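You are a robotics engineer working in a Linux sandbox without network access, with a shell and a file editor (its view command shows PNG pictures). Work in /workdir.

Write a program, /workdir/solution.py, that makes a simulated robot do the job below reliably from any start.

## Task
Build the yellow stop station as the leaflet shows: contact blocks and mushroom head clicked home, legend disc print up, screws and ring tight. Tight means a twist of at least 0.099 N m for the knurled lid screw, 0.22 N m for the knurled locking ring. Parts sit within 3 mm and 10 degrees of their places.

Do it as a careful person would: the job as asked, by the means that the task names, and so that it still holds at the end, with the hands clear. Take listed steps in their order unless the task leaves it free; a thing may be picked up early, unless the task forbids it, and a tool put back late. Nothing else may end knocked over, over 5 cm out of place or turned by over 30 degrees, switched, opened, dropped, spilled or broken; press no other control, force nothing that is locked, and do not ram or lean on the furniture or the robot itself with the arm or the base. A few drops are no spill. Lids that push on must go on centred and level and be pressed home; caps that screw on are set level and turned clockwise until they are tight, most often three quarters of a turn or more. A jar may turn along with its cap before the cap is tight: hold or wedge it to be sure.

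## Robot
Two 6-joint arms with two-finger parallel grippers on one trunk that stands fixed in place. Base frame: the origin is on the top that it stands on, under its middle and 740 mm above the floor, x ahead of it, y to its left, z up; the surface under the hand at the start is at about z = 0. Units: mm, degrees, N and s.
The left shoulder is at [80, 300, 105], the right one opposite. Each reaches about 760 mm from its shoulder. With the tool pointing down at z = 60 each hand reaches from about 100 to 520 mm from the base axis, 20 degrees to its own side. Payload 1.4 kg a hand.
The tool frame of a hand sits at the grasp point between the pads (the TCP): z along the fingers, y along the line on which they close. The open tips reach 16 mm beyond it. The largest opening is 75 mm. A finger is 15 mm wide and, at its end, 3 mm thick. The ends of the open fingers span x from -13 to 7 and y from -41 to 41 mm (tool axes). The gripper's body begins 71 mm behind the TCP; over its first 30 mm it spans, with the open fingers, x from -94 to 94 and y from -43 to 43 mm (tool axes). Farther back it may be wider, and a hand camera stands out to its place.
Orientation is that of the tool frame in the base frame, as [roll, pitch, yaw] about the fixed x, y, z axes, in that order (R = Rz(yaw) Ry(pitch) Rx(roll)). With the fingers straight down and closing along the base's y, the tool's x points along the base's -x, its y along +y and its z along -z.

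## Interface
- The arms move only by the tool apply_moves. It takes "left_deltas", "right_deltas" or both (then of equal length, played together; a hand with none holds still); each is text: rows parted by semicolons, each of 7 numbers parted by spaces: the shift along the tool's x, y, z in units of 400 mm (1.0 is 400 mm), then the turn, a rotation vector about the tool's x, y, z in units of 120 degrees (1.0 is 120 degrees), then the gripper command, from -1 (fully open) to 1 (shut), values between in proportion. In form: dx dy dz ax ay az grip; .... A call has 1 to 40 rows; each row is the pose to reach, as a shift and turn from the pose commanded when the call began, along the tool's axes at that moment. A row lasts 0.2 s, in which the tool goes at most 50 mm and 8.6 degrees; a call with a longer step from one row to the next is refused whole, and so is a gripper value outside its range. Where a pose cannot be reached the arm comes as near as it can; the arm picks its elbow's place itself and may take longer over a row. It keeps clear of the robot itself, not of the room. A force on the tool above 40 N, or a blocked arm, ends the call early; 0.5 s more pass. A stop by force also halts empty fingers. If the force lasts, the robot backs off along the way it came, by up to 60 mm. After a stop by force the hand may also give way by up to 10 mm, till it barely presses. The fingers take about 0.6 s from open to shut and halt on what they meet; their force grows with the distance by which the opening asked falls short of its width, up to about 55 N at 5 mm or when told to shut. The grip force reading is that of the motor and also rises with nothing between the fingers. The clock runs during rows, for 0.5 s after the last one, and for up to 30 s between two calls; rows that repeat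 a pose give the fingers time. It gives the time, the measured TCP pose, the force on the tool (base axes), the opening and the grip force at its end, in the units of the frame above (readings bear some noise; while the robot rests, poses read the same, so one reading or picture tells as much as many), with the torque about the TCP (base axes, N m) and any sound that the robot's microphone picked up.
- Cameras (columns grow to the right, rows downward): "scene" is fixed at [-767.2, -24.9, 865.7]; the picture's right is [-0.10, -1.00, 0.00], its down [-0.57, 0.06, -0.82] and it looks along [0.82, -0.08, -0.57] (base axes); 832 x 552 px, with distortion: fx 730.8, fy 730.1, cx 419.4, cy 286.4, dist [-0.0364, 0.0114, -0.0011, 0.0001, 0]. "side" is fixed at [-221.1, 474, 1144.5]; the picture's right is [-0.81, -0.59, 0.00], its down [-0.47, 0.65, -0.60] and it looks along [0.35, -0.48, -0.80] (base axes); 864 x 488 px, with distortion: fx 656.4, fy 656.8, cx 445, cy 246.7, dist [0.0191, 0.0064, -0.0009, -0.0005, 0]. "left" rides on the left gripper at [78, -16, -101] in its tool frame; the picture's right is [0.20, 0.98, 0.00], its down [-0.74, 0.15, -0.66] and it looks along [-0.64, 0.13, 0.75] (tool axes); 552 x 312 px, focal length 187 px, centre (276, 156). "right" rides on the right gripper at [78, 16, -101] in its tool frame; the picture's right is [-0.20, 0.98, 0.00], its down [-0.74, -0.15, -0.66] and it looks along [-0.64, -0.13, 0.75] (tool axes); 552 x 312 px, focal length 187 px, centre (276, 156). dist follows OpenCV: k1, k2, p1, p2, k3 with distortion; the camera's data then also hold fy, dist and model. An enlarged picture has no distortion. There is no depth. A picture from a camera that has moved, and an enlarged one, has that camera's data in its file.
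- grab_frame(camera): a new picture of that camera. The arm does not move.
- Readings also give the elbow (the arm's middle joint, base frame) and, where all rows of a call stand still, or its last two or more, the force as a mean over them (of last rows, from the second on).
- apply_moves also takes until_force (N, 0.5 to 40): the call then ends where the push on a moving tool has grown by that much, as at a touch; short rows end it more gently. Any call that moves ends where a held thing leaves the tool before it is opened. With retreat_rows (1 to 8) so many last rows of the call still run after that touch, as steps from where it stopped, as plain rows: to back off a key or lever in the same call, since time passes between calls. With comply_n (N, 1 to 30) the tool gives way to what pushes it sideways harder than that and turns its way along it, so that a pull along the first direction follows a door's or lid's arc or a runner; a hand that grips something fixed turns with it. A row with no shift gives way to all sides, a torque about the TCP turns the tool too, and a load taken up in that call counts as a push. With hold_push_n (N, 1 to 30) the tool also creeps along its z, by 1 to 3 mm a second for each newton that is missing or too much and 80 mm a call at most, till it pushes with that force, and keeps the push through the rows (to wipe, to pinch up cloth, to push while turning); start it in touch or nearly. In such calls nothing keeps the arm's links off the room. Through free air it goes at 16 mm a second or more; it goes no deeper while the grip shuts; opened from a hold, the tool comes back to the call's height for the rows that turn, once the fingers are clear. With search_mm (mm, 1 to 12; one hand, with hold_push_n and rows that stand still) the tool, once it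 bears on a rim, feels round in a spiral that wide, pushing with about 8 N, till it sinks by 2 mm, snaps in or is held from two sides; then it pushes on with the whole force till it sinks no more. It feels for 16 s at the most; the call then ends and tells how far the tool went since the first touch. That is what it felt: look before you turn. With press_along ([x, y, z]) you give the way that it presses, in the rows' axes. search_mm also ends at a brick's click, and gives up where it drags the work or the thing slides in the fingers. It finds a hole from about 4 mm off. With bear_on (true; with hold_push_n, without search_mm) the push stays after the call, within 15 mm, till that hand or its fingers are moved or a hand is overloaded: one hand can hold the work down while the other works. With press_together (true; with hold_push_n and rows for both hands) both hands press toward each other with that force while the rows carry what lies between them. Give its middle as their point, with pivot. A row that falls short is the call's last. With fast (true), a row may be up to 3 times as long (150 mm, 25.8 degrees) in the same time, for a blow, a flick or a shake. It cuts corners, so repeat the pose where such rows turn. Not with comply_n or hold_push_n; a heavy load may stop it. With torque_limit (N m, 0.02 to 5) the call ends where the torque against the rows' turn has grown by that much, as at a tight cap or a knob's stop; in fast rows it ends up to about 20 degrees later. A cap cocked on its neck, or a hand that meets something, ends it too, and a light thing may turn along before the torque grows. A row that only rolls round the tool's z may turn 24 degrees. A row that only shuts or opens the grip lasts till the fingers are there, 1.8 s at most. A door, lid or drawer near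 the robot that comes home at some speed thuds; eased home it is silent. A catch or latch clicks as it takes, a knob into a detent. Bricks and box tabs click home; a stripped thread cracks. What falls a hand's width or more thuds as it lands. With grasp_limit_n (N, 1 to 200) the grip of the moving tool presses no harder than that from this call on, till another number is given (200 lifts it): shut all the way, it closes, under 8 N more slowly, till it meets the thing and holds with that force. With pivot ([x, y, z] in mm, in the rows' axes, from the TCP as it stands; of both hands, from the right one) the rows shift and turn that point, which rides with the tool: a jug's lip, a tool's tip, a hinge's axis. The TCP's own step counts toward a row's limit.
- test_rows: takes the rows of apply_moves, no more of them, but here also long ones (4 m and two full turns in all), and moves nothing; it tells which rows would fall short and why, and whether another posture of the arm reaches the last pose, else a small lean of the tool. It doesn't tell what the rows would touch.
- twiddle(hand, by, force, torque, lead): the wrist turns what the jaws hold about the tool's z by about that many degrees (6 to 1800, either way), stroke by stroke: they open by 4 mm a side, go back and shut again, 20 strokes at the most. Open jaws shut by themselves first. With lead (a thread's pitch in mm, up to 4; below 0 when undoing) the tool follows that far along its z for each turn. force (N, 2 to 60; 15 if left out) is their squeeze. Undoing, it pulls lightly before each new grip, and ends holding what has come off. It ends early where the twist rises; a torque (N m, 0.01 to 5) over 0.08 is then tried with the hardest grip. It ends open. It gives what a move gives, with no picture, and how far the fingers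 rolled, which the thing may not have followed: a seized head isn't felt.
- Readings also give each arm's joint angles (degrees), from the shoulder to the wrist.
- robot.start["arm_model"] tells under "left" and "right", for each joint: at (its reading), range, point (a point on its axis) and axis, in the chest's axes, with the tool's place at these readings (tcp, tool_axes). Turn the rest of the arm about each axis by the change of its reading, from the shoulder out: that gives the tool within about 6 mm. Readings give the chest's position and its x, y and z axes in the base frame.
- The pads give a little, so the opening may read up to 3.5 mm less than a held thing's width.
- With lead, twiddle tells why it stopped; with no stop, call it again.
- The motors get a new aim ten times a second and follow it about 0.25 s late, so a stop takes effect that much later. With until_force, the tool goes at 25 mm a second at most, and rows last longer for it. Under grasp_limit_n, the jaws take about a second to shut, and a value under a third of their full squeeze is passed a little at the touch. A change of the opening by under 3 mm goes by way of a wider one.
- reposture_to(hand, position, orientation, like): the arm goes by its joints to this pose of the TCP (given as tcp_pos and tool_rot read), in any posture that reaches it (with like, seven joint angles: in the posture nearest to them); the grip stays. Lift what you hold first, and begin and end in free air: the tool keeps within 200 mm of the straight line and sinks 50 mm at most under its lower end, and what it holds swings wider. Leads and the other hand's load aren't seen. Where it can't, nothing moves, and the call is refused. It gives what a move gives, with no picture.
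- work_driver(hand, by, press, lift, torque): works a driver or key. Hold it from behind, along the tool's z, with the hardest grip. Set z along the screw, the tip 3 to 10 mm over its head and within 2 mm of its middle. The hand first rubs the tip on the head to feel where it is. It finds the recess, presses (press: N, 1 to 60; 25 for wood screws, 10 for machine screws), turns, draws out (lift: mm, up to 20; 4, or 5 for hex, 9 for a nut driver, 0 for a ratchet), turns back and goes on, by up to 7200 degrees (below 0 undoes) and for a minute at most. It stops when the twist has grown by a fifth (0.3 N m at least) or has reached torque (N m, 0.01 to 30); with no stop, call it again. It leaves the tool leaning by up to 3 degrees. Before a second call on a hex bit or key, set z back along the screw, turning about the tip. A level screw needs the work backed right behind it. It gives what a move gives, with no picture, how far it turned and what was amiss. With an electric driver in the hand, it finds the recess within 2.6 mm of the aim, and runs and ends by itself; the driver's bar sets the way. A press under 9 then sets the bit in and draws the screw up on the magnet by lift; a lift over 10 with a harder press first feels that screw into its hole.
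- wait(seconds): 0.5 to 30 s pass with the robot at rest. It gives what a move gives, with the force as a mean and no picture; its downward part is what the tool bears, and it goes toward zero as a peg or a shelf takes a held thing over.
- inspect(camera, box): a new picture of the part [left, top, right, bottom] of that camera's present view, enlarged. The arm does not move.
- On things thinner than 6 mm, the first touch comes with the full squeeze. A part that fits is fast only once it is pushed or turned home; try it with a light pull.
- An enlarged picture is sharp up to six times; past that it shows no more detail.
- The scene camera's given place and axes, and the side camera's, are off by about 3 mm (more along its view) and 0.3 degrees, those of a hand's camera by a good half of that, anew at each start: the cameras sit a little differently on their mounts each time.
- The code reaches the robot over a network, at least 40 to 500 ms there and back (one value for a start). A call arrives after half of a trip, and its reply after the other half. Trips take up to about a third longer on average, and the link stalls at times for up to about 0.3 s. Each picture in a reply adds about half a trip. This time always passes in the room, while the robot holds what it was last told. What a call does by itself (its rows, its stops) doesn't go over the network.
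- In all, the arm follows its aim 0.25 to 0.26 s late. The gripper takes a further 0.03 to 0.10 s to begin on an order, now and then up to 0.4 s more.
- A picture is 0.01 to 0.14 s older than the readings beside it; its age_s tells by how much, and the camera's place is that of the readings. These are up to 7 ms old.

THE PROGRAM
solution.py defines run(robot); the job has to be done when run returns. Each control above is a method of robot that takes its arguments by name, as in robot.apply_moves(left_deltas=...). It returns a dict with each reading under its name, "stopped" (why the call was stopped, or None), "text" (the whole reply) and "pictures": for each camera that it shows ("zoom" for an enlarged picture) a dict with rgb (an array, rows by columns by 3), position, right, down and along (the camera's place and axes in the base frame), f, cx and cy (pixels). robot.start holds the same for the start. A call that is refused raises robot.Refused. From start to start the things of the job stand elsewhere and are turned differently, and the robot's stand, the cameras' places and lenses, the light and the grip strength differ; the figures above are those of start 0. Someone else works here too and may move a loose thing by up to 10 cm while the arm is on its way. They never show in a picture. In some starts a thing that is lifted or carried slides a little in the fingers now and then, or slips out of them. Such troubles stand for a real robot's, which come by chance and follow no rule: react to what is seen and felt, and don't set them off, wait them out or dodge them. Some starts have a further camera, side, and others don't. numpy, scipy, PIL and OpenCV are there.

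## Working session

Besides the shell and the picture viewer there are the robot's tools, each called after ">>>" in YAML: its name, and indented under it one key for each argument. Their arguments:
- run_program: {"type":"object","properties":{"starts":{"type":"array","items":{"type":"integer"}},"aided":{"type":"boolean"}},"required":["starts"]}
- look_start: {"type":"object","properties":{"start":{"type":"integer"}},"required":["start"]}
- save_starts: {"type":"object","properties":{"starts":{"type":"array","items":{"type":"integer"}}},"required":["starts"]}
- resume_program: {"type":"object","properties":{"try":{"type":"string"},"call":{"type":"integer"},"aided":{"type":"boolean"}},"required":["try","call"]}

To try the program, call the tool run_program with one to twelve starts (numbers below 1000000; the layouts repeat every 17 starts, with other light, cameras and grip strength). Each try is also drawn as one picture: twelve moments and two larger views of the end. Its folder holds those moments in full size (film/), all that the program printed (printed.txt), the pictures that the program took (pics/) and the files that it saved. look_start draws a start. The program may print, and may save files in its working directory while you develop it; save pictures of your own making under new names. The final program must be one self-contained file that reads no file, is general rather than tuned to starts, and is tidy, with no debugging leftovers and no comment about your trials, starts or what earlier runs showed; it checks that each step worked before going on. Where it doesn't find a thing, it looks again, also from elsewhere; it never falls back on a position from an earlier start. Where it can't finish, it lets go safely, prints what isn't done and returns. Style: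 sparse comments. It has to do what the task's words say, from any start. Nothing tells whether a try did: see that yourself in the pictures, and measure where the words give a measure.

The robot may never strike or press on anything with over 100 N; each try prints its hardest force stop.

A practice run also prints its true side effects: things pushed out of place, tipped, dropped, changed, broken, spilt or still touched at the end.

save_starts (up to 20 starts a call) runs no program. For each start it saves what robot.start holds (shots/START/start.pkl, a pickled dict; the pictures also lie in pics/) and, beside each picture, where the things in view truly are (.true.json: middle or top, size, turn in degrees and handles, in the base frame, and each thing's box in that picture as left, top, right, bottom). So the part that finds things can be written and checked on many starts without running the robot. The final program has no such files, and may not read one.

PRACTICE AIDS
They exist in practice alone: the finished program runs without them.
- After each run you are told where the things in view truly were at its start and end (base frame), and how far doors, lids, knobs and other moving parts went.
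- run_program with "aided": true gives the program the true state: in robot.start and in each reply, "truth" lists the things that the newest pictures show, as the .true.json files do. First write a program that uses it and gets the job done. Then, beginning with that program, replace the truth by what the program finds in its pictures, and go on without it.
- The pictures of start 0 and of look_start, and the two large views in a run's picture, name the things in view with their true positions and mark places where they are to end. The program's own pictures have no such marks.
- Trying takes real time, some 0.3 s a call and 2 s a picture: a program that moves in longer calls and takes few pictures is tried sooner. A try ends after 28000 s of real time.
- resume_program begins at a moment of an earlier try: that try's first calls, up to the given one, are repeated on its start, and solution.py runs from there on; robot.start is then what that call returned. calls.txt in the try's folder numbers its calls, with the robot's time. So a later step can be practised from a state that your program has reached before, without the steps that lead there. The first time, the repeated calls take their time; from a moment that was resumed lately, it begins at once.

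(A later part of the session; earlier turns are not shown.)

```bash
cd /workdir && ls && wc -l src/*.py
```

```text
build.py
dev
mont.py
old
pics
runs
shots
show.py
solution.py
src
start0
   107 src/a_geometry.py
   145 src/b_shapes.py
   166 src/c_vision.py
   183 src/d_world.py
   198 src/e_arm.py
   130 src/f_kinds.py
   246 src/g_planning.py
   240 src/h_search.py
   171 src/i_survey.py
   175 src/j_handling.py
   270 src/k_job.py
    84 src/z_debug.py
  2115 total
## Full program (src a..k), run() in k_job.py has #dbg scaffolding (final must restore `world = World(robot)`, `insist(world, survey)`). dev/noside file => even starts drop the side cam
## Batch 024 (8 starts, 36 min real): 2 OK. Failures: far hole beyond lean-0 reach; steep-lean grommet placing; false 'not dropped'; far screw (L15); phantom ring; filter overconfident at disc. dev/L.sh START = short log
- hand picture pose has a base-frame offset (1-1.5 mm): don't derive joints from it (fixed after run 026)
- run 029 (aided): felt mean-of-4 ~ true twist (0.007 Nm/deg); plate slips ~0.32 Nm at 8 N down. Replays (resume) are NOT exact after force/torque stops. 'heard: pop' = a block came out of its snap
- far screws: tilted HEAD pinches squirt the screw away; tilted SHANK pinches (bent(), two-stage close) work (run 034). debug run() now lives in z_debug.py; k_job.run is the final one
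```

```bash
cd /workdir && cat src/k_job.py
```

```text
# ---------------------------------------------------------------------------------------------- the job

SLOTS = [Place(shift(x, 0, 13.9), 0, 6.1, 50, 12, 14) for x in (-17, 0, 17)]
NOTCHES = [Place(shift(x, 0, 23.4), 11.5, 18.6, 37, 12, 0) for x in (-35.6, 35.6)]
LID_PLACE = Place(shift(z=43), 0, 5, 22, 12, 15)
HOLES = [Place(shift(s * 28, s * 27, 77), 14, 33.6, 42, 35, 0) for s in (1, -1)]
DISC_PLACE = Place(shift(z=77), 7.5, 14.3, 33, 12, 0)
RING_PLACE = Place(shift(z=79), 9.5, 12.3, 31, 5, 0)
HEAD_PLACE = Place(shift(z=92.7), 0, 9.8, 18, 12, 20)
STEPS = [(RED_BLOCK, SLOTS[::2]), (GREEN_BLOCK, SLOTS[1:2]), (RED_BLOCK, SLOTS[::2]), (GROMMET, NOTCHES),
         (GROMMET, NOTCHES), (LID, [LID_PLACE]), (SCREW, HOLES), (SCREW, HOLES), (DISC, [DISC_PLACE]),
         (RING, [RING_PLACE]), (HEAD, [HEAD_PLACE])]

# Width and height of the pinch, how high the part stands on the start of its thread, the turn from there to its
# seat, and the twist in N m to leave it with.
Thread = collections.namedtuple("Thread", "width height start angle twist")
THREADS = {SCREW: Thread(15.4, 4, 3, 1450, 0.19), RING: Thread(31.3, 3, 9.5, 2160, 0.3)}
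ROLL_FRICTION = SLACK[5] * STIFFNESS[5]


def offset(world, thing, place):
    """How a part stands to its place: the shift of its lowest point and its turn."""
    seat, foot = world.station.pose @ place.pose, shift(z=thing.model.points[:, 2].min())
    return untwist(inv(seat @ foot) @ nearest_like(thing.kind, thing.pose, seat) @ foot)


def align(world, arm, place, goal, aim):
    """Brings the held part in line with its place, or beside it by aim, just above where it enters."""
    thing = arm.load
    for count in range(8):
        arm.settle(goal(place.entry + 4, aim))
        thing.loosen(np.diag(np.square([0.05, 0.05, 0.05, 0.1, 0.1, 0.1])))
        confirm(arm, world.station, thing)
        miss = offset(world, thing, place)
        log("  miss", miss)  #dbg
        if norm(miss[:2] - aim) < 0.7 + 0.2 * count and abs(miss[3:5 if thing.kind.round else 6]).max() < 1.3:
            return
    raise Trouble(f"the {thing.kind.name} doesn't come in line with its place")


def lower(world, arm, place, goal, aim, effort):
    """Lets the held part down into its place and presses it home if it needs that. Tells whether it got there."""
    thing = arm.load
    for height in [place.entry - 6] * (place.entry > place.release + 12) + [place.release]:
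        arm.sink(goal(height + 1 - 2 * effort, aim))
        if place.force:
            arm.press(thing.pose[:3, 3], effort * place.force)
        confirm(arm, world.station, thing)
        miss = offset(world, thing, place)
        log("  lowered", height, miss, arm.clicked)  #dbg
        if miss[2] > min(height + 3, (height + place.entry) / 2) or norm(miss[:2]) > 3:
            return False
    return True


def clicked_home(arm, place):
    """Whether a part that has been pressed down was heard to click, if need be under more force, or resists a pull."""
    for effort in (1.5, 2):
        if not arm.clicked:
            arm.press(arm.load.pose[:3, 3], effort * place.force)
    before = arm.pose[2, 3]
    if not arm.clicked:
        arm.press(arm.load.pose[:3, 3], -6)
    return arm.pose[2, 3] < before + 3


def insert(world, arm, place, like):
    """Takes the held part down into its place. Where it sticks, it is lifted and aimed anew."""
    def goal(height, aside=(0, 0)):
        return world.station.pose @ shift(*aside, height) @ place.pose @ like @ inv(thing.local)

    def rise(height):
        arm.glide(shift(z=goal(height)[2, 3] - arm.pose[2, 3]) @ arm.pose)

    thing, aim, arm.clicked = arm.load, np.zeros(2), False
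    arm.travel(goal(place.clear + 3))
    confirm(arm, world.station, thing, border=15)
    arm.settle(goal(place.clear + 3), 6)
    confirm(arm, world.station, thing)
    arm.glide(goal(place.clear), goal(place.entry + 5), speed=0.2)
    try:
        for effort in (1, 1, 1.5, 1.5, 2):
            align(world, arm, place, goal, aim)
            if lower(world, arm, place, goal, aim, effort):
                if not place.force or thing.kind is LID or clicked_home(arm, place):
                    return
            aim = np.clip(aim - 0.4 * offset(world, thing, place)[:2], -1, 1)
            rise(place.entry + 5)
        raise Trouble(f"the {thing.kind.name} doesn't go in")
    except Trouble:
        if arm.load:
            rise(place.clear)
        raise


def height_of(world, arm, thing, place):
    """How high a loose part stands above its place; inf if it isn't seen in line with it."""
    seat = nearest_like(thing.kind, world.station.pose @ place.pose, thing.pose)
    thing.put(seat, thing.leeway)
    view = arm.view_of(world.station, thing, border=12)
    arm.measure(view, world.station)
    seat, heights = nearest_like(thing.kind, world.station.pose @ place.pose, seat), np.arange(0, place.entry + 2, 2.5)
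    support, pose = arm.best_of(view, thing, shift(z=heights) @ seat,
                                np.diag(np.square([0.5, 0.5, 1.2, 1.5, 1.5, 1])), 0.05 * (heights > 4))
    thing.put(pose, spread(pose, 1, 1, 1, 2))
    log("  height", thing.kind.name, "%.2f" % support, offset(world, thing, place))  #dbg
    return offset(world, thing, place)[2] if support > thing.kind.least - 0.1 else np.inf


def stands_below(world, arm, thing, place, limit):
    """Whether a loose part is in its place below a height, as seen from where the hand is or else from elsewhere."""
    views = itertools.chain([arm], vantages(arm, (world.station.pose @ place.pose)[:3, 3], ((0, 70), (50, 70), (-50, 70))))
    return any(height_of(world, arm, thing, place) < limit for _ in views)


def put_in(world, kind, places):
    """Fetches a part and leaves it in one of the places, a threaded one on the start of its thread."""
    arm, place, like = fetch(world, kind, places)
    thing = arm.load
    arm.chances -= 1
    insert(world, arm, place, like)
    let_go(arm, 7)
    released = arm.pose
    withdraw(arm, 20)
    if kind is GROMMET and 2.5 < height_of(world, arm, thing, place) < place.entry - 2:
        arm.open(8)
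        arm.glide(shift(z=14) @ released)
        arm.sink(shift(z=-4) @ released)
        withdraw(arm, 20)
    limit = 4 + (THREADS[kind].start if kind in THREADS else 0)
    if not place.force and kind is not RING and not stands_below(world, arm, thing, place, limit):
        thing.lose(fallen=True)
        raise Trouble(f"the {kind.name} has not dropped into its place")
    return thing, place


def widest_stroke(world, arm, thing, place, thread):
    """Pinches about a part's axis, 3 degrees apart, that make a wide clockwise turn with as little lean as there is
    room for, and at which of them the hand can come and go."""
    space, gap, strokes = Space(world, arm, [thing]), thread.width + 9, []
    for lean in range(0, 31, 6):
        tools = np.array([place.pose @ pinch(thread.height, azimuth, lean) for azimuth in range(180, -180, -3)])
        free, entry = (space.strain(np.stack([shift(z=up) @ world.station.pose @ tools for up in ups]), gap)
                       for ups in ((-1, 5), (0, 10, 20)))
        order = np.roll(np.arange(len(free)), -free.argmax())
        runs = [list(run) for ok, run in itertools.groupby(order, lambda k: free[k] < 4) if ok]
        strokes += [(len(run) - 1.5 * lean, tools[run], entry[run].argmin()) for run in runs
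                    if len(run) > 20 and entry[run].min() < 5]
    if not strokes:
        raise Trouble(f"there is no room to turn the {thing.kind.name}")
    log("  strokes", [(round(leaning(s[1] @ inv(turn("z", 0)))[0]), len(s[1]), s[0]) for s in strokes])  #dbg
    return max(strokes, key=lambda stroke: stroke[0])[1:]


def wring(arm, path, twist):
    """Turns on in small steps, with the hardest grip and bearing down, and tells whether the twist was reached."""
    lead, felt = arm.lead(arm.pose[:3, 3], 8), []
    arm.shut()
    arm.send(path[0] + np.outer([0.3, 0.7, 1], lead))
    for joints in path[1:]:
        arm.send([joints + lead])
        felt.append(arm.reply[arm.name + "_ft_torque"][2] - ROLL_FRICTION)
        if len(felt) > 3 and min(np.mean(felt[-4:]), felt[-1]) > twist or len(felt) > 9 and max(felt) < 0.4 * twist:
            break
    log("  wring", np.array(felt), "z %.1f" % arm.pose[2, 3])  #dbg
    arm.send(np.linspace(arm.commanded, arm.joints, 3)[1:])
    return np.mean(felt[-4:]) > twist


def screw_down(world, thing, place):
    """Runs a part down its thread stroke by stroke and tightens it."""
    def joints(poses, up=0.0):
        return arm.joints_for(shift(z=up) @ world.station.pose @ poses)

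    def swing(start, end):
        """Takes the open fingers from one pinch of the stroke to another."""
        arm.open(gap)
        if start != end:
            arm.send(arm.rows_along(joints(tools[np.linspace(start, end, abs(end - start) + 1, dtype=int)], 1), 3.4), fast=True)

    def reached():
        return abs(joints(tools)[:, 5] - arm.joints[5]).argmin()

    thread, limit, turned = THREADS[thing.kind], 0.1, 0
    if not search(world, [world.station]):
        raise Trouble("the base is not to be seen")
    arm = world.nearest_arm
    park(world.other(arm))
    (tools, entry), gap = widest_stroke(world, arm, thing, place, thread), thread.width + 9
    arm.open(gap)
    arm.travel(joints(tools[entry], 20))
    confirm(arm, world.station, border=15)
    arm.settle(shift(z=20) @ world.station.pose @ tools[entry], 6)
    arm.sink(world.station.pose @ tools[entry], 20)
    swing(entry, 0)
    for _ in range(20 + thread.angle // len(tools)):
        arm.shut(28)
        if abs(arm.gap - thread.width) > 4:
            raise Trouble(f"the {thing.kind.name} is not between the fingers")
        free = arm.send(arm.rows_along(joints(tools, -1), 3.4), fast=True, torque_limit=limit)
        turned += 3 * reached()
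        log("  stroke", turned, free, arm.gap, arm.reply[arm.name + "_ft_torque"], "t=%.0f" % arm.reply["clock"])  #dbg
        swing(reached(), 0)
        world.station.loosen(spread(world.station.pose, 0.3, 0, 0, 0.5))
        arm.measure(arm.view_of(world.station), world.station)
        if free and turned < 1.2 * thread.angle:
            continue
        arm.settle(world.station.pose @ tools[0], 6)
        tight = wring(arm, joints(np.array([blend(a, b, share) for a, b in zip(tools[:20], tools[1:]) for share in (0, 0.5)])), thread.twist)
        swing(reached(), entry if tight else 0)
        if tight:
            arm.glide(shift(z=20) @ arm.pose)
            height_of(world, arm, thing, place)  #dbg
            return
        if turned > 1.7 * thread.angle:
            break
        limit += 0.02
        arm.settle(world.station.pose @ tools[0], 6)
    raise Trouble(f"the {thing.kind.name} doesn't get tight")


def join(world, thing, place):
    """Makes a part that is in its place a part of the station."""
    station, solids, sign = world.station, world.station.model.solids, world.station.kind.sign
    if thing.kind is LID:
        solids, sign = [solids[0], box(-37, 37, -36, 36, 10, 43, "black", weight=0)], LID.sign._replace(height=68)
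        station.loosen(spread(station.pose, 0.5, 1, 0.5, 0.5))
    station.kind = Kind(BASE.name, solids + [solid.moved(place.pose) for solid in thing.model.solids],
                        station.bodies + carried(thing.bodies, place.pose), sign, 2, least=BASE.least)
    station.model, station.bodies = station.kind.model, station.kind.bodies
    station.loosen(spread(station.pose, 0.3, 0, 0, 0.3))
    world.things.remove(thing)
    world.filled.append(place)


def vacant(world, places):
    """The places that are still free. The slots are filled from the near end, as the fingers are broad on the far side."""
    places = [place for place in places if not any(place is filled for filled in world.filled)]
    places.sort(key=lambda place: norm((world.station.pose @ place.pose)[:3, 3] - SHOULDER[world.nearest_arm.name]))
    return places if world.filled else places[:1]


def assemble(world):
    for kind, places in STEPS[len(world.filled):]:
        thing, place = insist(world, put_in, kind, vacant(world, places))
        if kind in THREADS:
            insist(world, screw_down, thing, place, tries=3)
        join(world, thing, place)
        checkpoint(world, "DONE " + kind.name)  #dbg


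def stand_clear(world):
    """Sets down whatever a hand still holds and takes both hands away."""
    for arm in world.arms:
        with contextlib.suppress(Trouble):
            if arm.load:
                set_down(world, arm, choose_stopover(world, arm, STEPS[len(world.filled)][1]))
        with contextlib.suppress(Trouble):
            park(arm)


def run(robot):
    world = World(robot)
    try:
        insist(world, survey, tries=3)
        assemble(world)
    except Exception as trouble:
        missing = ", ".join(kind.name for kind, _ in STEPS[len(world.filled):])
        print(f"Not done, as {trouble}: {missing}")
    stand_clear(world)
```

```bash
cd /workdir && cat src/a_geometry.py src/b_shapes.py src/c_vision.py
```

```text
"""Assembles the stop station: contact blocks, grommets, lid, screws, legend disc, ring and mushroom head.

Parts are located by fitting their outlines to pictures. Every fit also refines one Kalman filter that holds the
parts' poses together with the errors of the arms and cameras. Units are mm, degrees and N.
"""
import collections
import contextlib
import functools
import itertools

import cv2
import numpy as np
from scipy.spatial import ConvexHull
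from scipy.spatial.transform import Rotation

# ---------------------------------------------------------------------------------------------- geometry

inv, norm = np.linalg.inv, np.linalg.norm


def turn(axis, degrees):
    a, i = np.radians(degrees), "xyz".index(axis)
    j, k = (i + 1) % 3, (i + 2) % 3
    M = np.zeros(np.shape(a) + (4, 4))
    M[..., i, i] = M[..., 3, 3] = 1
    M[..., j, j] = M[..., k, k] = np.cos(a)
    M[..., k, j], M[..., j, k] = np.sin(a), -np.sin(a)
    return M


def shift(x=0.0, y=0.0, z=0.0):
    M = np.tile(np.eye(4), np.broadcast(x, y, z).shape + (1, 1))
    M[..., 0, 3], M[..., 1, 3], M[..., 2, 3] = x, y, z
    return M


def frame(axes, origin):
    return np.r_[np.c_[axes, origin], [[0, 0, 0, 1]]]


def twist(x):
    return frame(Rotation.from_rotvec(x[3:], degrees=True).as_matrix(), x[:3])


def untwist(M):
    return np.r_[M[:3, 3], Rotation.from_matrix(M[:3, :3]).as_rotvec(degrees=True)]


def adjoint(M):
    A = np.kron(np.eye(2), M[:3, :3])
    A[:3, 3:] = np.radians(np.cross(M[:3, 3], M[:3, :3].T).T)
    return A


def move(M, points):
    return np.asarray(points) @ np.swapaxes(M[..., :3, :3], -1, -2) + M[..., None, :3, 3]


def blend(a, b, share):
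    return a @ twist(share * untwist(inv(a) @ b))


def spread(pose, across, up, tilt, yaw):
    """Covariance, in a pose's own axes, of errors that are given about the vertical."""
    R = np.kron(np.eye(2), pose[:3, :3])
    return R.T @ np.diag(np.square([across, across, up, tilt, tilt, yaw])) @ R


SHOULDER = {"left": np.array([60.0, 300, 105]), "right": np.array([60.0, -300, 105])}
LOWEST, HIGHEST = np.array([-148.0, -88, 2, -88, 2, -118]), np.array([148.0, 118, 175, 88, 178, 118])
JOINT_AXES = np.array([[0, 0, 1], [0, 1, 0], [0, 1, 0], [0, 1, 0], [0, 0, -1], [1, 0, 0]])
FLANGE = turn("y", 90) @ shift(44, 0, 166.2)


def links(side, q):
    """The frames of the six joints and of the tool."""
    q = np.moveaxis(q, -1, 0)
    steps = [shift(*SHOULDER[side]) @ turn("z", q[0]), shift(20) @ turn("y", q[1]),
             shift(z=264) @ turn("y", q[2] - 90), shift(245, 0, 60) @ turn("y", q[3]),
             shift(74) @ turn("z", 90 - q[4]), turn("x", q[5]), FLANGE]
    return np.stack(list(itertools.accumulate(steps, np.matmul)), -3)


def forward(side, q):
    return links(side, q)[..., 6, :, :]


def inverse(side, pose):
    """Joint angles for tool poses; nan where they are out of reach."""
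    wrist = pose @ inv(FLANGE)
    x, y, z = np.moveaxis(wrist[..., :3, 3] - SHOULDER[side], -1, 0)
    swing = np.degrees(np.arctan2(y, x))
    L = turn("z", -swing) @ wrist
    aside = np.degrees(np.arcsin(np.clip(L[..., 1, 0], -1, 1)))
    pitch = (np.degrees(np.arctan2(-L[..., 2, 0], L[..., 0, 0])) + 90) % 360 - 90
    roll = np.degrees(np.arctan2(-L[..., 1, 2], L[..., 1, 1]))
    out, up = np.hypot(x, y) - 20 - 74 * np.cos(np.radians(pitch)), z + 74 * np.sin(np.radians(pitch))
    span, fore = np.hypot(out, up), np.hypot(245, 60)
    with np.errstate(invalid="ignore"):
        shoulder = np.degrees(np.arctan2(out, up) - np.arccos((span**2 + 264**2 - fore**2) / (2 * span * 264)))
        elbow = 180 - np.degrees(np.arccos((264**2 + fore**2 - span**2) / (2 * 264 * fore)) - np.arctan2(60, 245))
    return np.stack([swing, shoulder, elbow, pitch + 90 - shoulder - elbow, 90 - aside, roll], -1)


def jacobian(side, q, pose):
    """How a frame carried by the tool shifts and turns, in its own axes, per degree of each joint."""
    return np.stack([adjoint(inv(pose) @ F)[:, 3:] @ a for F, a in zip(links(side, q), JOINT_AXES)], 1)
# ---------------------------------------------------------------------------------------------- shapes

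COLOURS = dict(table=(120, 138, 155), black=(20, 20, 20), white=(165, 160, 150), steel=(125, 121, 118),
               red=(160, 28, 28), green=(20, 95, 50), yellow=(200, 135, 2), brass=(130, 90, 15), rubber=(66, 66, 67),
               lemon=(170, 150, 10), finger=(45, 45, 45), grey=(95, 95, 98), hole=(25, 18, 8), shade=(70, 68, 64),
               unknown=(0, 0, 0))
MATERIAL = {name: i for i, name in enumerate(COLOURS)}


class Solid:
    """The convex hull of some points. weight and crease tell how far its outline and its folds can be trusted."""

    def __init__(self, points, material, weight=1.0, crease=0.0):
        self.points = np.array(points, float).reshape(-1, 3)
        self.material, self.weight, self.crease = material, weight, crease
        hull = ConvexHull(self.points)
        planes, face = np.unique(hull.equations.round(5) + 0.0, axis=0, return_inverse=True)
        self.normals, self.offsets, face = planes[:, :3], -planes[:, 3], face.ravel()
        edges = np.concatenate([np.c_[hull.simplices[:, k - 1], hull.simplices[:, k - 2], face,
                                      face[hull.neighbors[:, k]]] for k in range(3)])
        self.edges = edges[edges[:, 2] < edges[:, 3]]

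    def moved(self, pose, weight=1.0):
        return Solid(move(pose, self.points), self.material, self.weight * weight, self.crease)


def outline_at(z, x0, x1, y0, y1, cut=0.0):
    corners = itertools.product(((x0, 1), (x1, -1)), ((y0, 1), (y1, -1)))
    return [p for (x, i), (y, j) in corners for p in ((x + i * cut, y, z), (x, y + j * cut, z))]


def box(x0, x1, y0, y1, z0, z1, material, cut=0.0, **trust):
    return Solid([outline_at(z, x0, x1, y0, y1, cut) for z in (z0, z1)], material, **trust)


def lathe(profile, material, at=np.eye(4), sides=24, **trust):
    a, grow = np.arange(sides) * 2 * np.pi / sides, 1 + (np.pi / sides)**2 / 3
    rings = [np.c_[grow * r * np.cos(a), grow * r * np.sin(a), np.full(sides, z)] for r, z in profile]
    return Solid(move(at, rings), material, **trust)


def cylinder(radius, z0, z1, material, at=np.eye(4), sides=24, **trust):
    return lathe([(radius, z0), (radius, z1)], material, at, sides, **trust)


class Model:
    def __init__(self, solids):
        self.solids = solids
        first = np.cumsum([(0, 0)] + [(len(s.points), len(s.normals)) for s in solids], 0)
        self.points, self.firsts = np.concatenate([s.points for s in solids]), first[1:-1, 0]
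        self.normals = np.concatenate([s.normals for s in solids])
        self.offsets = np.concatenate([s.offsets for s in solids])
        self.edges = np.concatenate([s.edges + k.repeat(2) for s, k in zip(solids, first)])
        self.owner = np.repeat(np.arange(len(solids)), [len(s.edges) for s in solids])
        self.centres = np.array([s.points.mean(0) for s in solids])
        self.radii = np.array([norm(s.points - c, axis=1).max() for s, c in zip(solids, self.centres)])
        self.material = np.array([MATERIAL[s.material] for s in solids])
        self.weight, self.crease = np.array([(s.weight, s.crease) for s in solids]).T
        self.sharp = np.repeat(self.weight > 0, [len(s.points) for s in solids])
        self.middle = (self.points[self.sharp].min(0) + self.points[self.sharp].max(0)) / 2
        self.size = norm(self.points - self.middle, axis=1).max()

    def cast(self, pose, rays):
        """Depth, solid and face normal that each camera ray meets first."""
        eye, ways = inv(pose)[:3, 3], np.asarray(rays) @ pose[:3, :3]
        depth, solid, normal = np.full(len(rays), np.inf), np.full(len(rays), -1), np.zeros((len(rays), 3))
        centres = self.centres - eye
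        near = (centres**2).sum(1) - (ways @ centres.T)**2 / (ways**2).sum(1)[:, None] < self.radii**2
        for i in np.flatnonzero(near.any(0)):
            s, k = self.solids[i], np.flatnonzero(near[:, i])
            slope = ways[k] @ s.normals.T
            t = (s.offsets - s.normals @ eye) / np.where(slope == 0, 1e-12, slope)
            entries = np.where(slope < 0, t, -np.inf)
            entry = entries.max(1)
            hit = (entry > 0) & (entry < np.where(slope >= 0, t, np.inf).min(1)) & (entry < depth[k] - 1e-4)
            depth[k[hit]], solid[k[hit]], normal[k[hit]] = entry[hit], i, s.normals[entries.argmax(1)[hit]]
        return depth, solid, normal


def base_solids():
    solids = [box(-70, 70, -60, 60, 0, 10, "steel", 6, weight=0), box(-36, 36, -35, 35, 10, 13.2, "black", weight=0)]
    ribs = [((-26.3, 26.3, 17.2, 20.25), (-27.2, 27.2, 18.5, 21.15)),
            ((23.15, 26.3, -20.25, 20.25), (24.45, 27.2, -21.15, 21.15)),
            ((6.15, 10.85, -19.2, 19.2), (7.45, 9.55, -18.2, 18.2))]
    for foot, top in ribs:
        solids += [box(*foot, 13.2, 18.8, "shade", weight=0.3),
                   Solid([outline_at(18.8, *foot), outline_at(20, *top)], "white")]
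    solids += [box(-37, 37, 33.2, 36, 10, 42, "black"), box(34.2, 37, -8.3, 8.3, 10, 24, "black")]
    for s in (1, -1):
        solids += [box(34.2, 37, s * 8.3, s * 33.2, 10, 42, "black"),
                   lathe([(5.25, 13), (5.25, 46.3), (4.2, 47.3)], "black", shift(28, s * 27), 12)]
    return solids + [s.moved(turn("z", 180)) for s in solids[2:]]


def block_solids(colour):
    body = [outline_at(z, -5.82 + b, 5.82 - b, -16.82 + b, 16.82 - b) for z, b in ((0, 0), (38.7, 0), (39.8, 1.1))]
    return [Solid(body, colour), box(-2.6, 2.6, -4, 4, 39.8, 43.2, "white")] + [
        cylinder(2.9, 39.8, 40.2, "steel", shift(y=y), 12) for y in (11.5, -11.5)]


def grommet_solids():
    boss = shift(z=9.6) @ turn("y", 90)
    half = [box(1.9, 4.9, -10.5, 10.5, 0, 18.8, "rubber", crease=0.4),
            lathe([(6, 4.9), (6, 6.75), (5.2, 7.55)], "rubber", boss, 16), cylinder(2.8, 6.5, 7.56, "black", boss, 12)]
    return [box(-1.9, 1.9, -7.7, 7.7, 1.9, 18.8, "rubber", crease=0.4)] + half + [s.moved(turn("z", 180)) for s in half]


def lid_solids():
    return [box(-37, 37, -35.95, 35.95, 0, 33.95, "yellow", 1.85),
            lathe([(10.3, 33.95), (10.3, 47.3), (9.3, 48.3)], "black"),
            lathe([(5, 48.3), (5, 58.5), (4, 59.5)], "white", sides=16)] + [
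        cylinder(2.1, 33, 33.96, "hole", shift(s * 28, s * 27), 12, weight=1.2) for s in (1, -1)]


def screw_solids():
    return [cylinder(7.7, 0, 13.65, "brass"), cylinder(1.7, -33.55, 0, "brass", sides=12)]


def disc_solids():
    return [cylinder(28.3, 0, 2, "lemon", sides=40), cylinder(11.1, 1, 2.01, "unknown", sides=32, weight=0.5)]


def ring_solids():
    return [cylinder(15.65, 0, 9.9, "table", sides=32, crease=0.3), cylinder(15.65, 9.9, 9.95, "steel", sides=32),
            cylinder(11.6, 9, 9.96, "table", sides=32, weight=0.25)]


def head_solids():
    return [lathe([(18.7, 10.2), (19.1, 11.2), (19.1, 17.7), (15, 21.5)], "red", sides=32),
            cylinder(11.2, 0, 10.2, "red")]


def holder_solids():
    return [box(-80, 80, -20, 20, 0, 18, "grey", 4, crease=0.5)] + [
        cylinder(2.6, 17, 18.01, "black", shift(x), 12) for x in (-65, -25)]


@functools.lru_cache(8)
def finger_model(gap):
    sections = [[(6, 0, 12.3), (6.1, 2.75, 12.3), (-6.1, 1.5, 12.3), (-6.1, 0, 12.3)],
                [(6, 0.65, -13.6), (5.95, 7.4, -13.6), (-28, 3.6, -13.6), (-28, 0.6, -13.6)],
                [(6, 3.7, -55), (6.5, 24.2, -55), (-73, 11, -55), (-73, 5, -55)]]
    sections = np.array(sections) + [0, gap / 2, 0]
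    fingers = [Solid(sections[k:k + 2] * [1, s, 1], "finger") for k in (0, 1) for s in (1, -1)]
    return Model(fingers + [box(-94, 10, -62, 62, -95, -55, "finger", weight=0)])
# ---------------------------------------------------------------------------------------------- outline fitting


def features(rgb):
    """Log brightness and two colour opponents, which shadows leave nearly unchanged."""
    r, g, b = np.moveaxis(np.asarray(rgb, np.float32), -1, 0)
    total = r + g + b + 60
    return np.stack([np.log(0.3 * r + 0.59 * g + 0.11 * b + 15), 4 * (r - g) / total, 2 * (r + g - 2 * b) / total], -1)


def expected_contrasts():
    f = features(list(COLOURS.values()))
    steps = f[:, None] - f[None]
    steps[..., 0] = np.sign(steps[..., 0]) * np.maximum(abs(steps[..., 0]) - 0.3, 0)
    return steps


CONTRAST = expected_contrasts()


def picture_pose(picture):
    axes = Rotation.from_matrix(np.c_[picture["right"], picture["down"], picture["along"]]).as_matrix()
    return frame(axes, picture["position"])


class View:
    def __init__(self, picture):
        self.rgb, self.focal = picture["rgb"], picture["f"]
        self.centre, self.size = np.array([picture["cx"], picture["cy"]]) - 0.5, np.array(self.rgb.shape[1::-1])
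        self.features = cv2.GaussianBlur(features(self.rgb), (0, 0), 0.7)

    def project(self, points):
        return points[..., :2] / np.maximum(points[..., 2:], 1) * self.focal + self.centre

    def rays(self, pixels):
        return np.c_[(np.asarray(pixels) - self.centre) / self.focal, np.ones(len(pixels))]

    def sample(self, pixels):
        u, v = np.moveaxis(pixels.astype(np.float32), -1, 0)
        return cv2.remap(self.features, u, v, cv2.INTER_LINEAR, borderMode=cv2.BORDER_REPLICATE)

    def sample_at(self, points, image, outside):
        """An image's values where a table of points appears."""
        u, v = np.moveaxis(np.clip(self.project(points), -9, 9999).astype(np.float32), -1, 0)
        return cv2.remap(image, u, v, cv2.INTER_LINEAR, borderValue=(outside,) * 4)


class Outline:
    """Points on the edges of a model that a view should show, each with the contrast to expect there."""

    def __init__(self, view, model, pose, others, spacing):
        self.view, edges, owner = view, model.edges, model.owner
        facing = model.normals @ inv(pose)[:3, 3] > model.offsets
        a, b = facing[edges[:, 2]], facing[edges[:, 3]]
        sharp = (model.normals[edges[:, 2]] * model.normals[edges[:, 3]]).sum(1) < 0.6
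        corners = move(pose, model.points)
        e = np.flatnonzero(((a != b) | (a & b & sharp & (model.crease[owner] > 0))) & (model.weight[owner] > 0)
                           & (corners[edges[:, :2], 2].min(1) > 20))
        along = view.project(corners[edges[e, 1]]) - view.project(corners[edges[e, 0]])
        length = np.minimum(norm(along, axis=1), 2000) + 1e-9
        marks = np.arange(spacing / 2, length.sum(), spacing)
        k = np.searchsorted(np.cumsum(length), marks)
        rest, e = ((np.cumsum(length)[k] - marks) / length[k])[:, None], e[k]
        points, solid = model.points[edges[e, 0]] * rest + model.points[edges[e, 1]] * (1 - rest), owner[e]
        pixels, normals = view.project(move(pose, points)), along[k, ::-1] * [1, -1] / norm(along[k], axis=1)[:, None]
        normals *= np.sign(((pixels - view.project(move(pose, model.centres))[solid]) * normals).sum(1))[:, None]

        rays = view.rays(np.r_[pixels - 1.2 * normals, pixels + 1.2 * normals])
        depth, hit, face = model.cast(pose, rays)
        material = np.where(hit < 0, MATERIAL["table"], model.material[hit])
        for other, other_pose in others:
            other_depth, other_hit, _ = other.cast(other_pose, rays)
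            nearer = other_depth < depth
            depth[nearer], hit[nearer], material[nearer] = other_depth[nearer], -1, other.material[other_hit[nearer]]
        (inner, outer), depth, face = material.reshape(2, -1), np.minimum(depth, 1e6).reshape(2, -1), np.split(face, 2)
        shown = (hit[:len(e)] == solid) & (depth[1] > move(pose, points)[:, 2] - 2.5)
        shown &= ((pixels > 3) & (pixels < view.size - 4)).all(1)
        folded = ((face[0] * face[1]).sum(1) < 0.6) | (abs(depth[0] - depth[1]) > 2.5)
        free = (inner == outer) | (inner == MATERIAL["unknown"]) | (outer == MATERIAL["unknown"])
        contrast = CONTRAST[outer, inner]
        size = norm(contrast, axis=1)
        weight = model.weight[solid] * np.where(inner == outer, model.crease[solid] * folded,
                                                np.where(free, 0.6, np.minimum(size / 0.4, 1)))
        k = shown & (weight > 0.05)
        self.points, self.normals, self.weight, self.free = points[k], normals[k], weight[k], free[k]
        self.contrast = contrast[k] / (size[k, None] + 1e-9)
        self.level = np.where(self.free, 0.03, np.clip(0.05 * size[k], 0.022, 0.07))

    def pixels(self, pose):
        return self.view.project(move(pose, self.points))

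    def response(self, gradient):
        signed = np.maximum((gradient * self.contrast[:, None]).sum(2), 0)
        return np.where(self.free[:, None], norm(gradient, axis=2), signed) / self.level[:, None]

    def best_slide(self, pose, reach):
        """The pose slid across the picture, by up to reach pixels, to where the edges match best."""
        step = max(2.0, reach / 18)
        grid = np.arange(-np.ceil(reach / step), np.ceil(reach / step) + 1) * step
        slides = np.stack(np.meshgrid(grid, grid), -1).reshape(-1, 2)
        at, out = self.pixels(pose)[:, None] + slides, 0.75 * step * self.normals[:, None]
        r = self.response((self.view.sample(at + out) - self.view.sample(at - out)) / 3)
        score = self.weight @ (r * r / (1 + r * r)) * (1 - 0.15 * (slides**2).sum(1) / reach**2)
        return shift(*slides[score.argmax()] * move(pose, self.points)[:, 2].mean() / self.view.focal) @ pose

    def find_edges(self, pose, reach):
        pixels, steps = self.pixels(pose), np.arange(-reach - 1.0, reach + 2)
        profile = self.view.sample(pixels[:, None] + steps[:, None] * self.normals[:, None])
        r = self.response((profile[:, 2:] - profile[:, :-2]) / 2)
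        a, b, c = r[:, :-2], r[:, 1:-1], r[:, 2:]
        peaks = np.where((b > a) & (b >= c) & (b > 0.4), b, 0)
        k = np.argsort(-peaks, 1)[:, :4]
        a, b, c, height = (np.take_along_axis(x, k, 1) for x in (a, b, c, peaks))
        fine = np.clip((a - c) / (2 * np.minimum(a - 2 * b + c, -1e-6)), -0.5, 0.5)
        self.found = (pixels * self.normals).sum(1)[:, None] + steps[2:-2][k] + fine
        self.strength = height**2 / (1 + height**2) * np.sqrt(height / (height[:, :1] + 1e-9))

    def misses(self, pose):
        return self.found - (self.pixels(pose) * self.normals).sum(1)[:, None]

    def pull(self, pose, sigma):
        """Information matrix and vector of the found edges, for a twist of the model in its own axes."""
        miss, X = self.misses(pose), move(pose, self.points)
        share = self.strength * np.exp(-0.5 * (miss / sigma)**2)
        total = share.sum(1)
        weight = self.weight * total / (total + 0.15) / (4 * sigma**2)
        slide = np.c_[self.normals, -(self.normals * X[:, :2]).sum(1) / X[:, 2]] * (self.view.focal / X[:, 2:])
        J = np.c_[slide @ pose[:3, :3], np.radians(np.cross(self.points, slide @ pose[:3, :3]))]
        return J.T @ (J * weight[:, None]), J.T @ (weight * (share * miss).sum(1) / (total + 1e-12))

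    def support(self, pose):
        matched = (self.strength * np.exp(-0.5 * (self.misses(pose) / 1.5)**4)).max(1)
        return float(matched @ self.weight / self.weight.sum())


class Fit:
    """A model's pose in a view, from a guess and its covariance. support is the share of its outline found."""

    def __init__(self, view, model, guess, covariance, others=(), start=None):
        self.guess, self.pose = guess, guess if start is None else start
        self.support = self.length = self.surprise = 0.0
        self.covariance, precision = covariance, inv(covariance)
        middle = guess @ shift(*model.middle)
        ray, scale = middle[:3, 3] @ guess[:3, :3], view.focal / max(middle[2, 3], 20)
        bias = np.diag(np.square([0.1, 0.1, 0.1, 0.3, 0.3, 0.3]))
        bias[:3, :3] += np.outer(ray, ray) * 0.004**2
        across = np.eye(2, 3) @ (np.eye(3) - np.outer(middle[:3, 3], [0, 0, 1]) / middle[2, 3]) @ guess[:3, :3]
        across = across @ adjoint(shift(*-model.middle))[:3]
        reach = 3 * scale * np.sqrt(np.linalg.eigvalsh(across @ covariance @ across.T)[-1])
        for sigma in ([None] if reach > 5 and start is None else []) + [4, 2.5, 1.5, 0.8]:
            self.outline = Outline(view, model, self.pose, others, 4.0 if sigma else 6.0)
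            if len(self.outline.points) < 8:
                return
            if sigma is None:
                self.pose = self.outline.best_slide(self.pose, reach)
                continue
            self.outline.find_edges(self.pose, int(2.5 * sigma + 2))
            for _ in range(4):
                H, g = self.outline.pull(self.pose, sigma)
                temper = inv(np.eye(6) + H @ bias)
                self.covariance = inv(temper @ H + precision)
                back = untwist(inv(self.pose) @ guess)
                self.pose = self.pose @ twist(self.covariance @ (temper @ g + precision @ back))
        self.support, self.length = self.outline.support(self.pose), 4 * self.outline.weight.sum() / scale
        error = untwist(inv(guess) @ self.pose)
        self.surprise = np.sqrt(error @ precision @ error)
```

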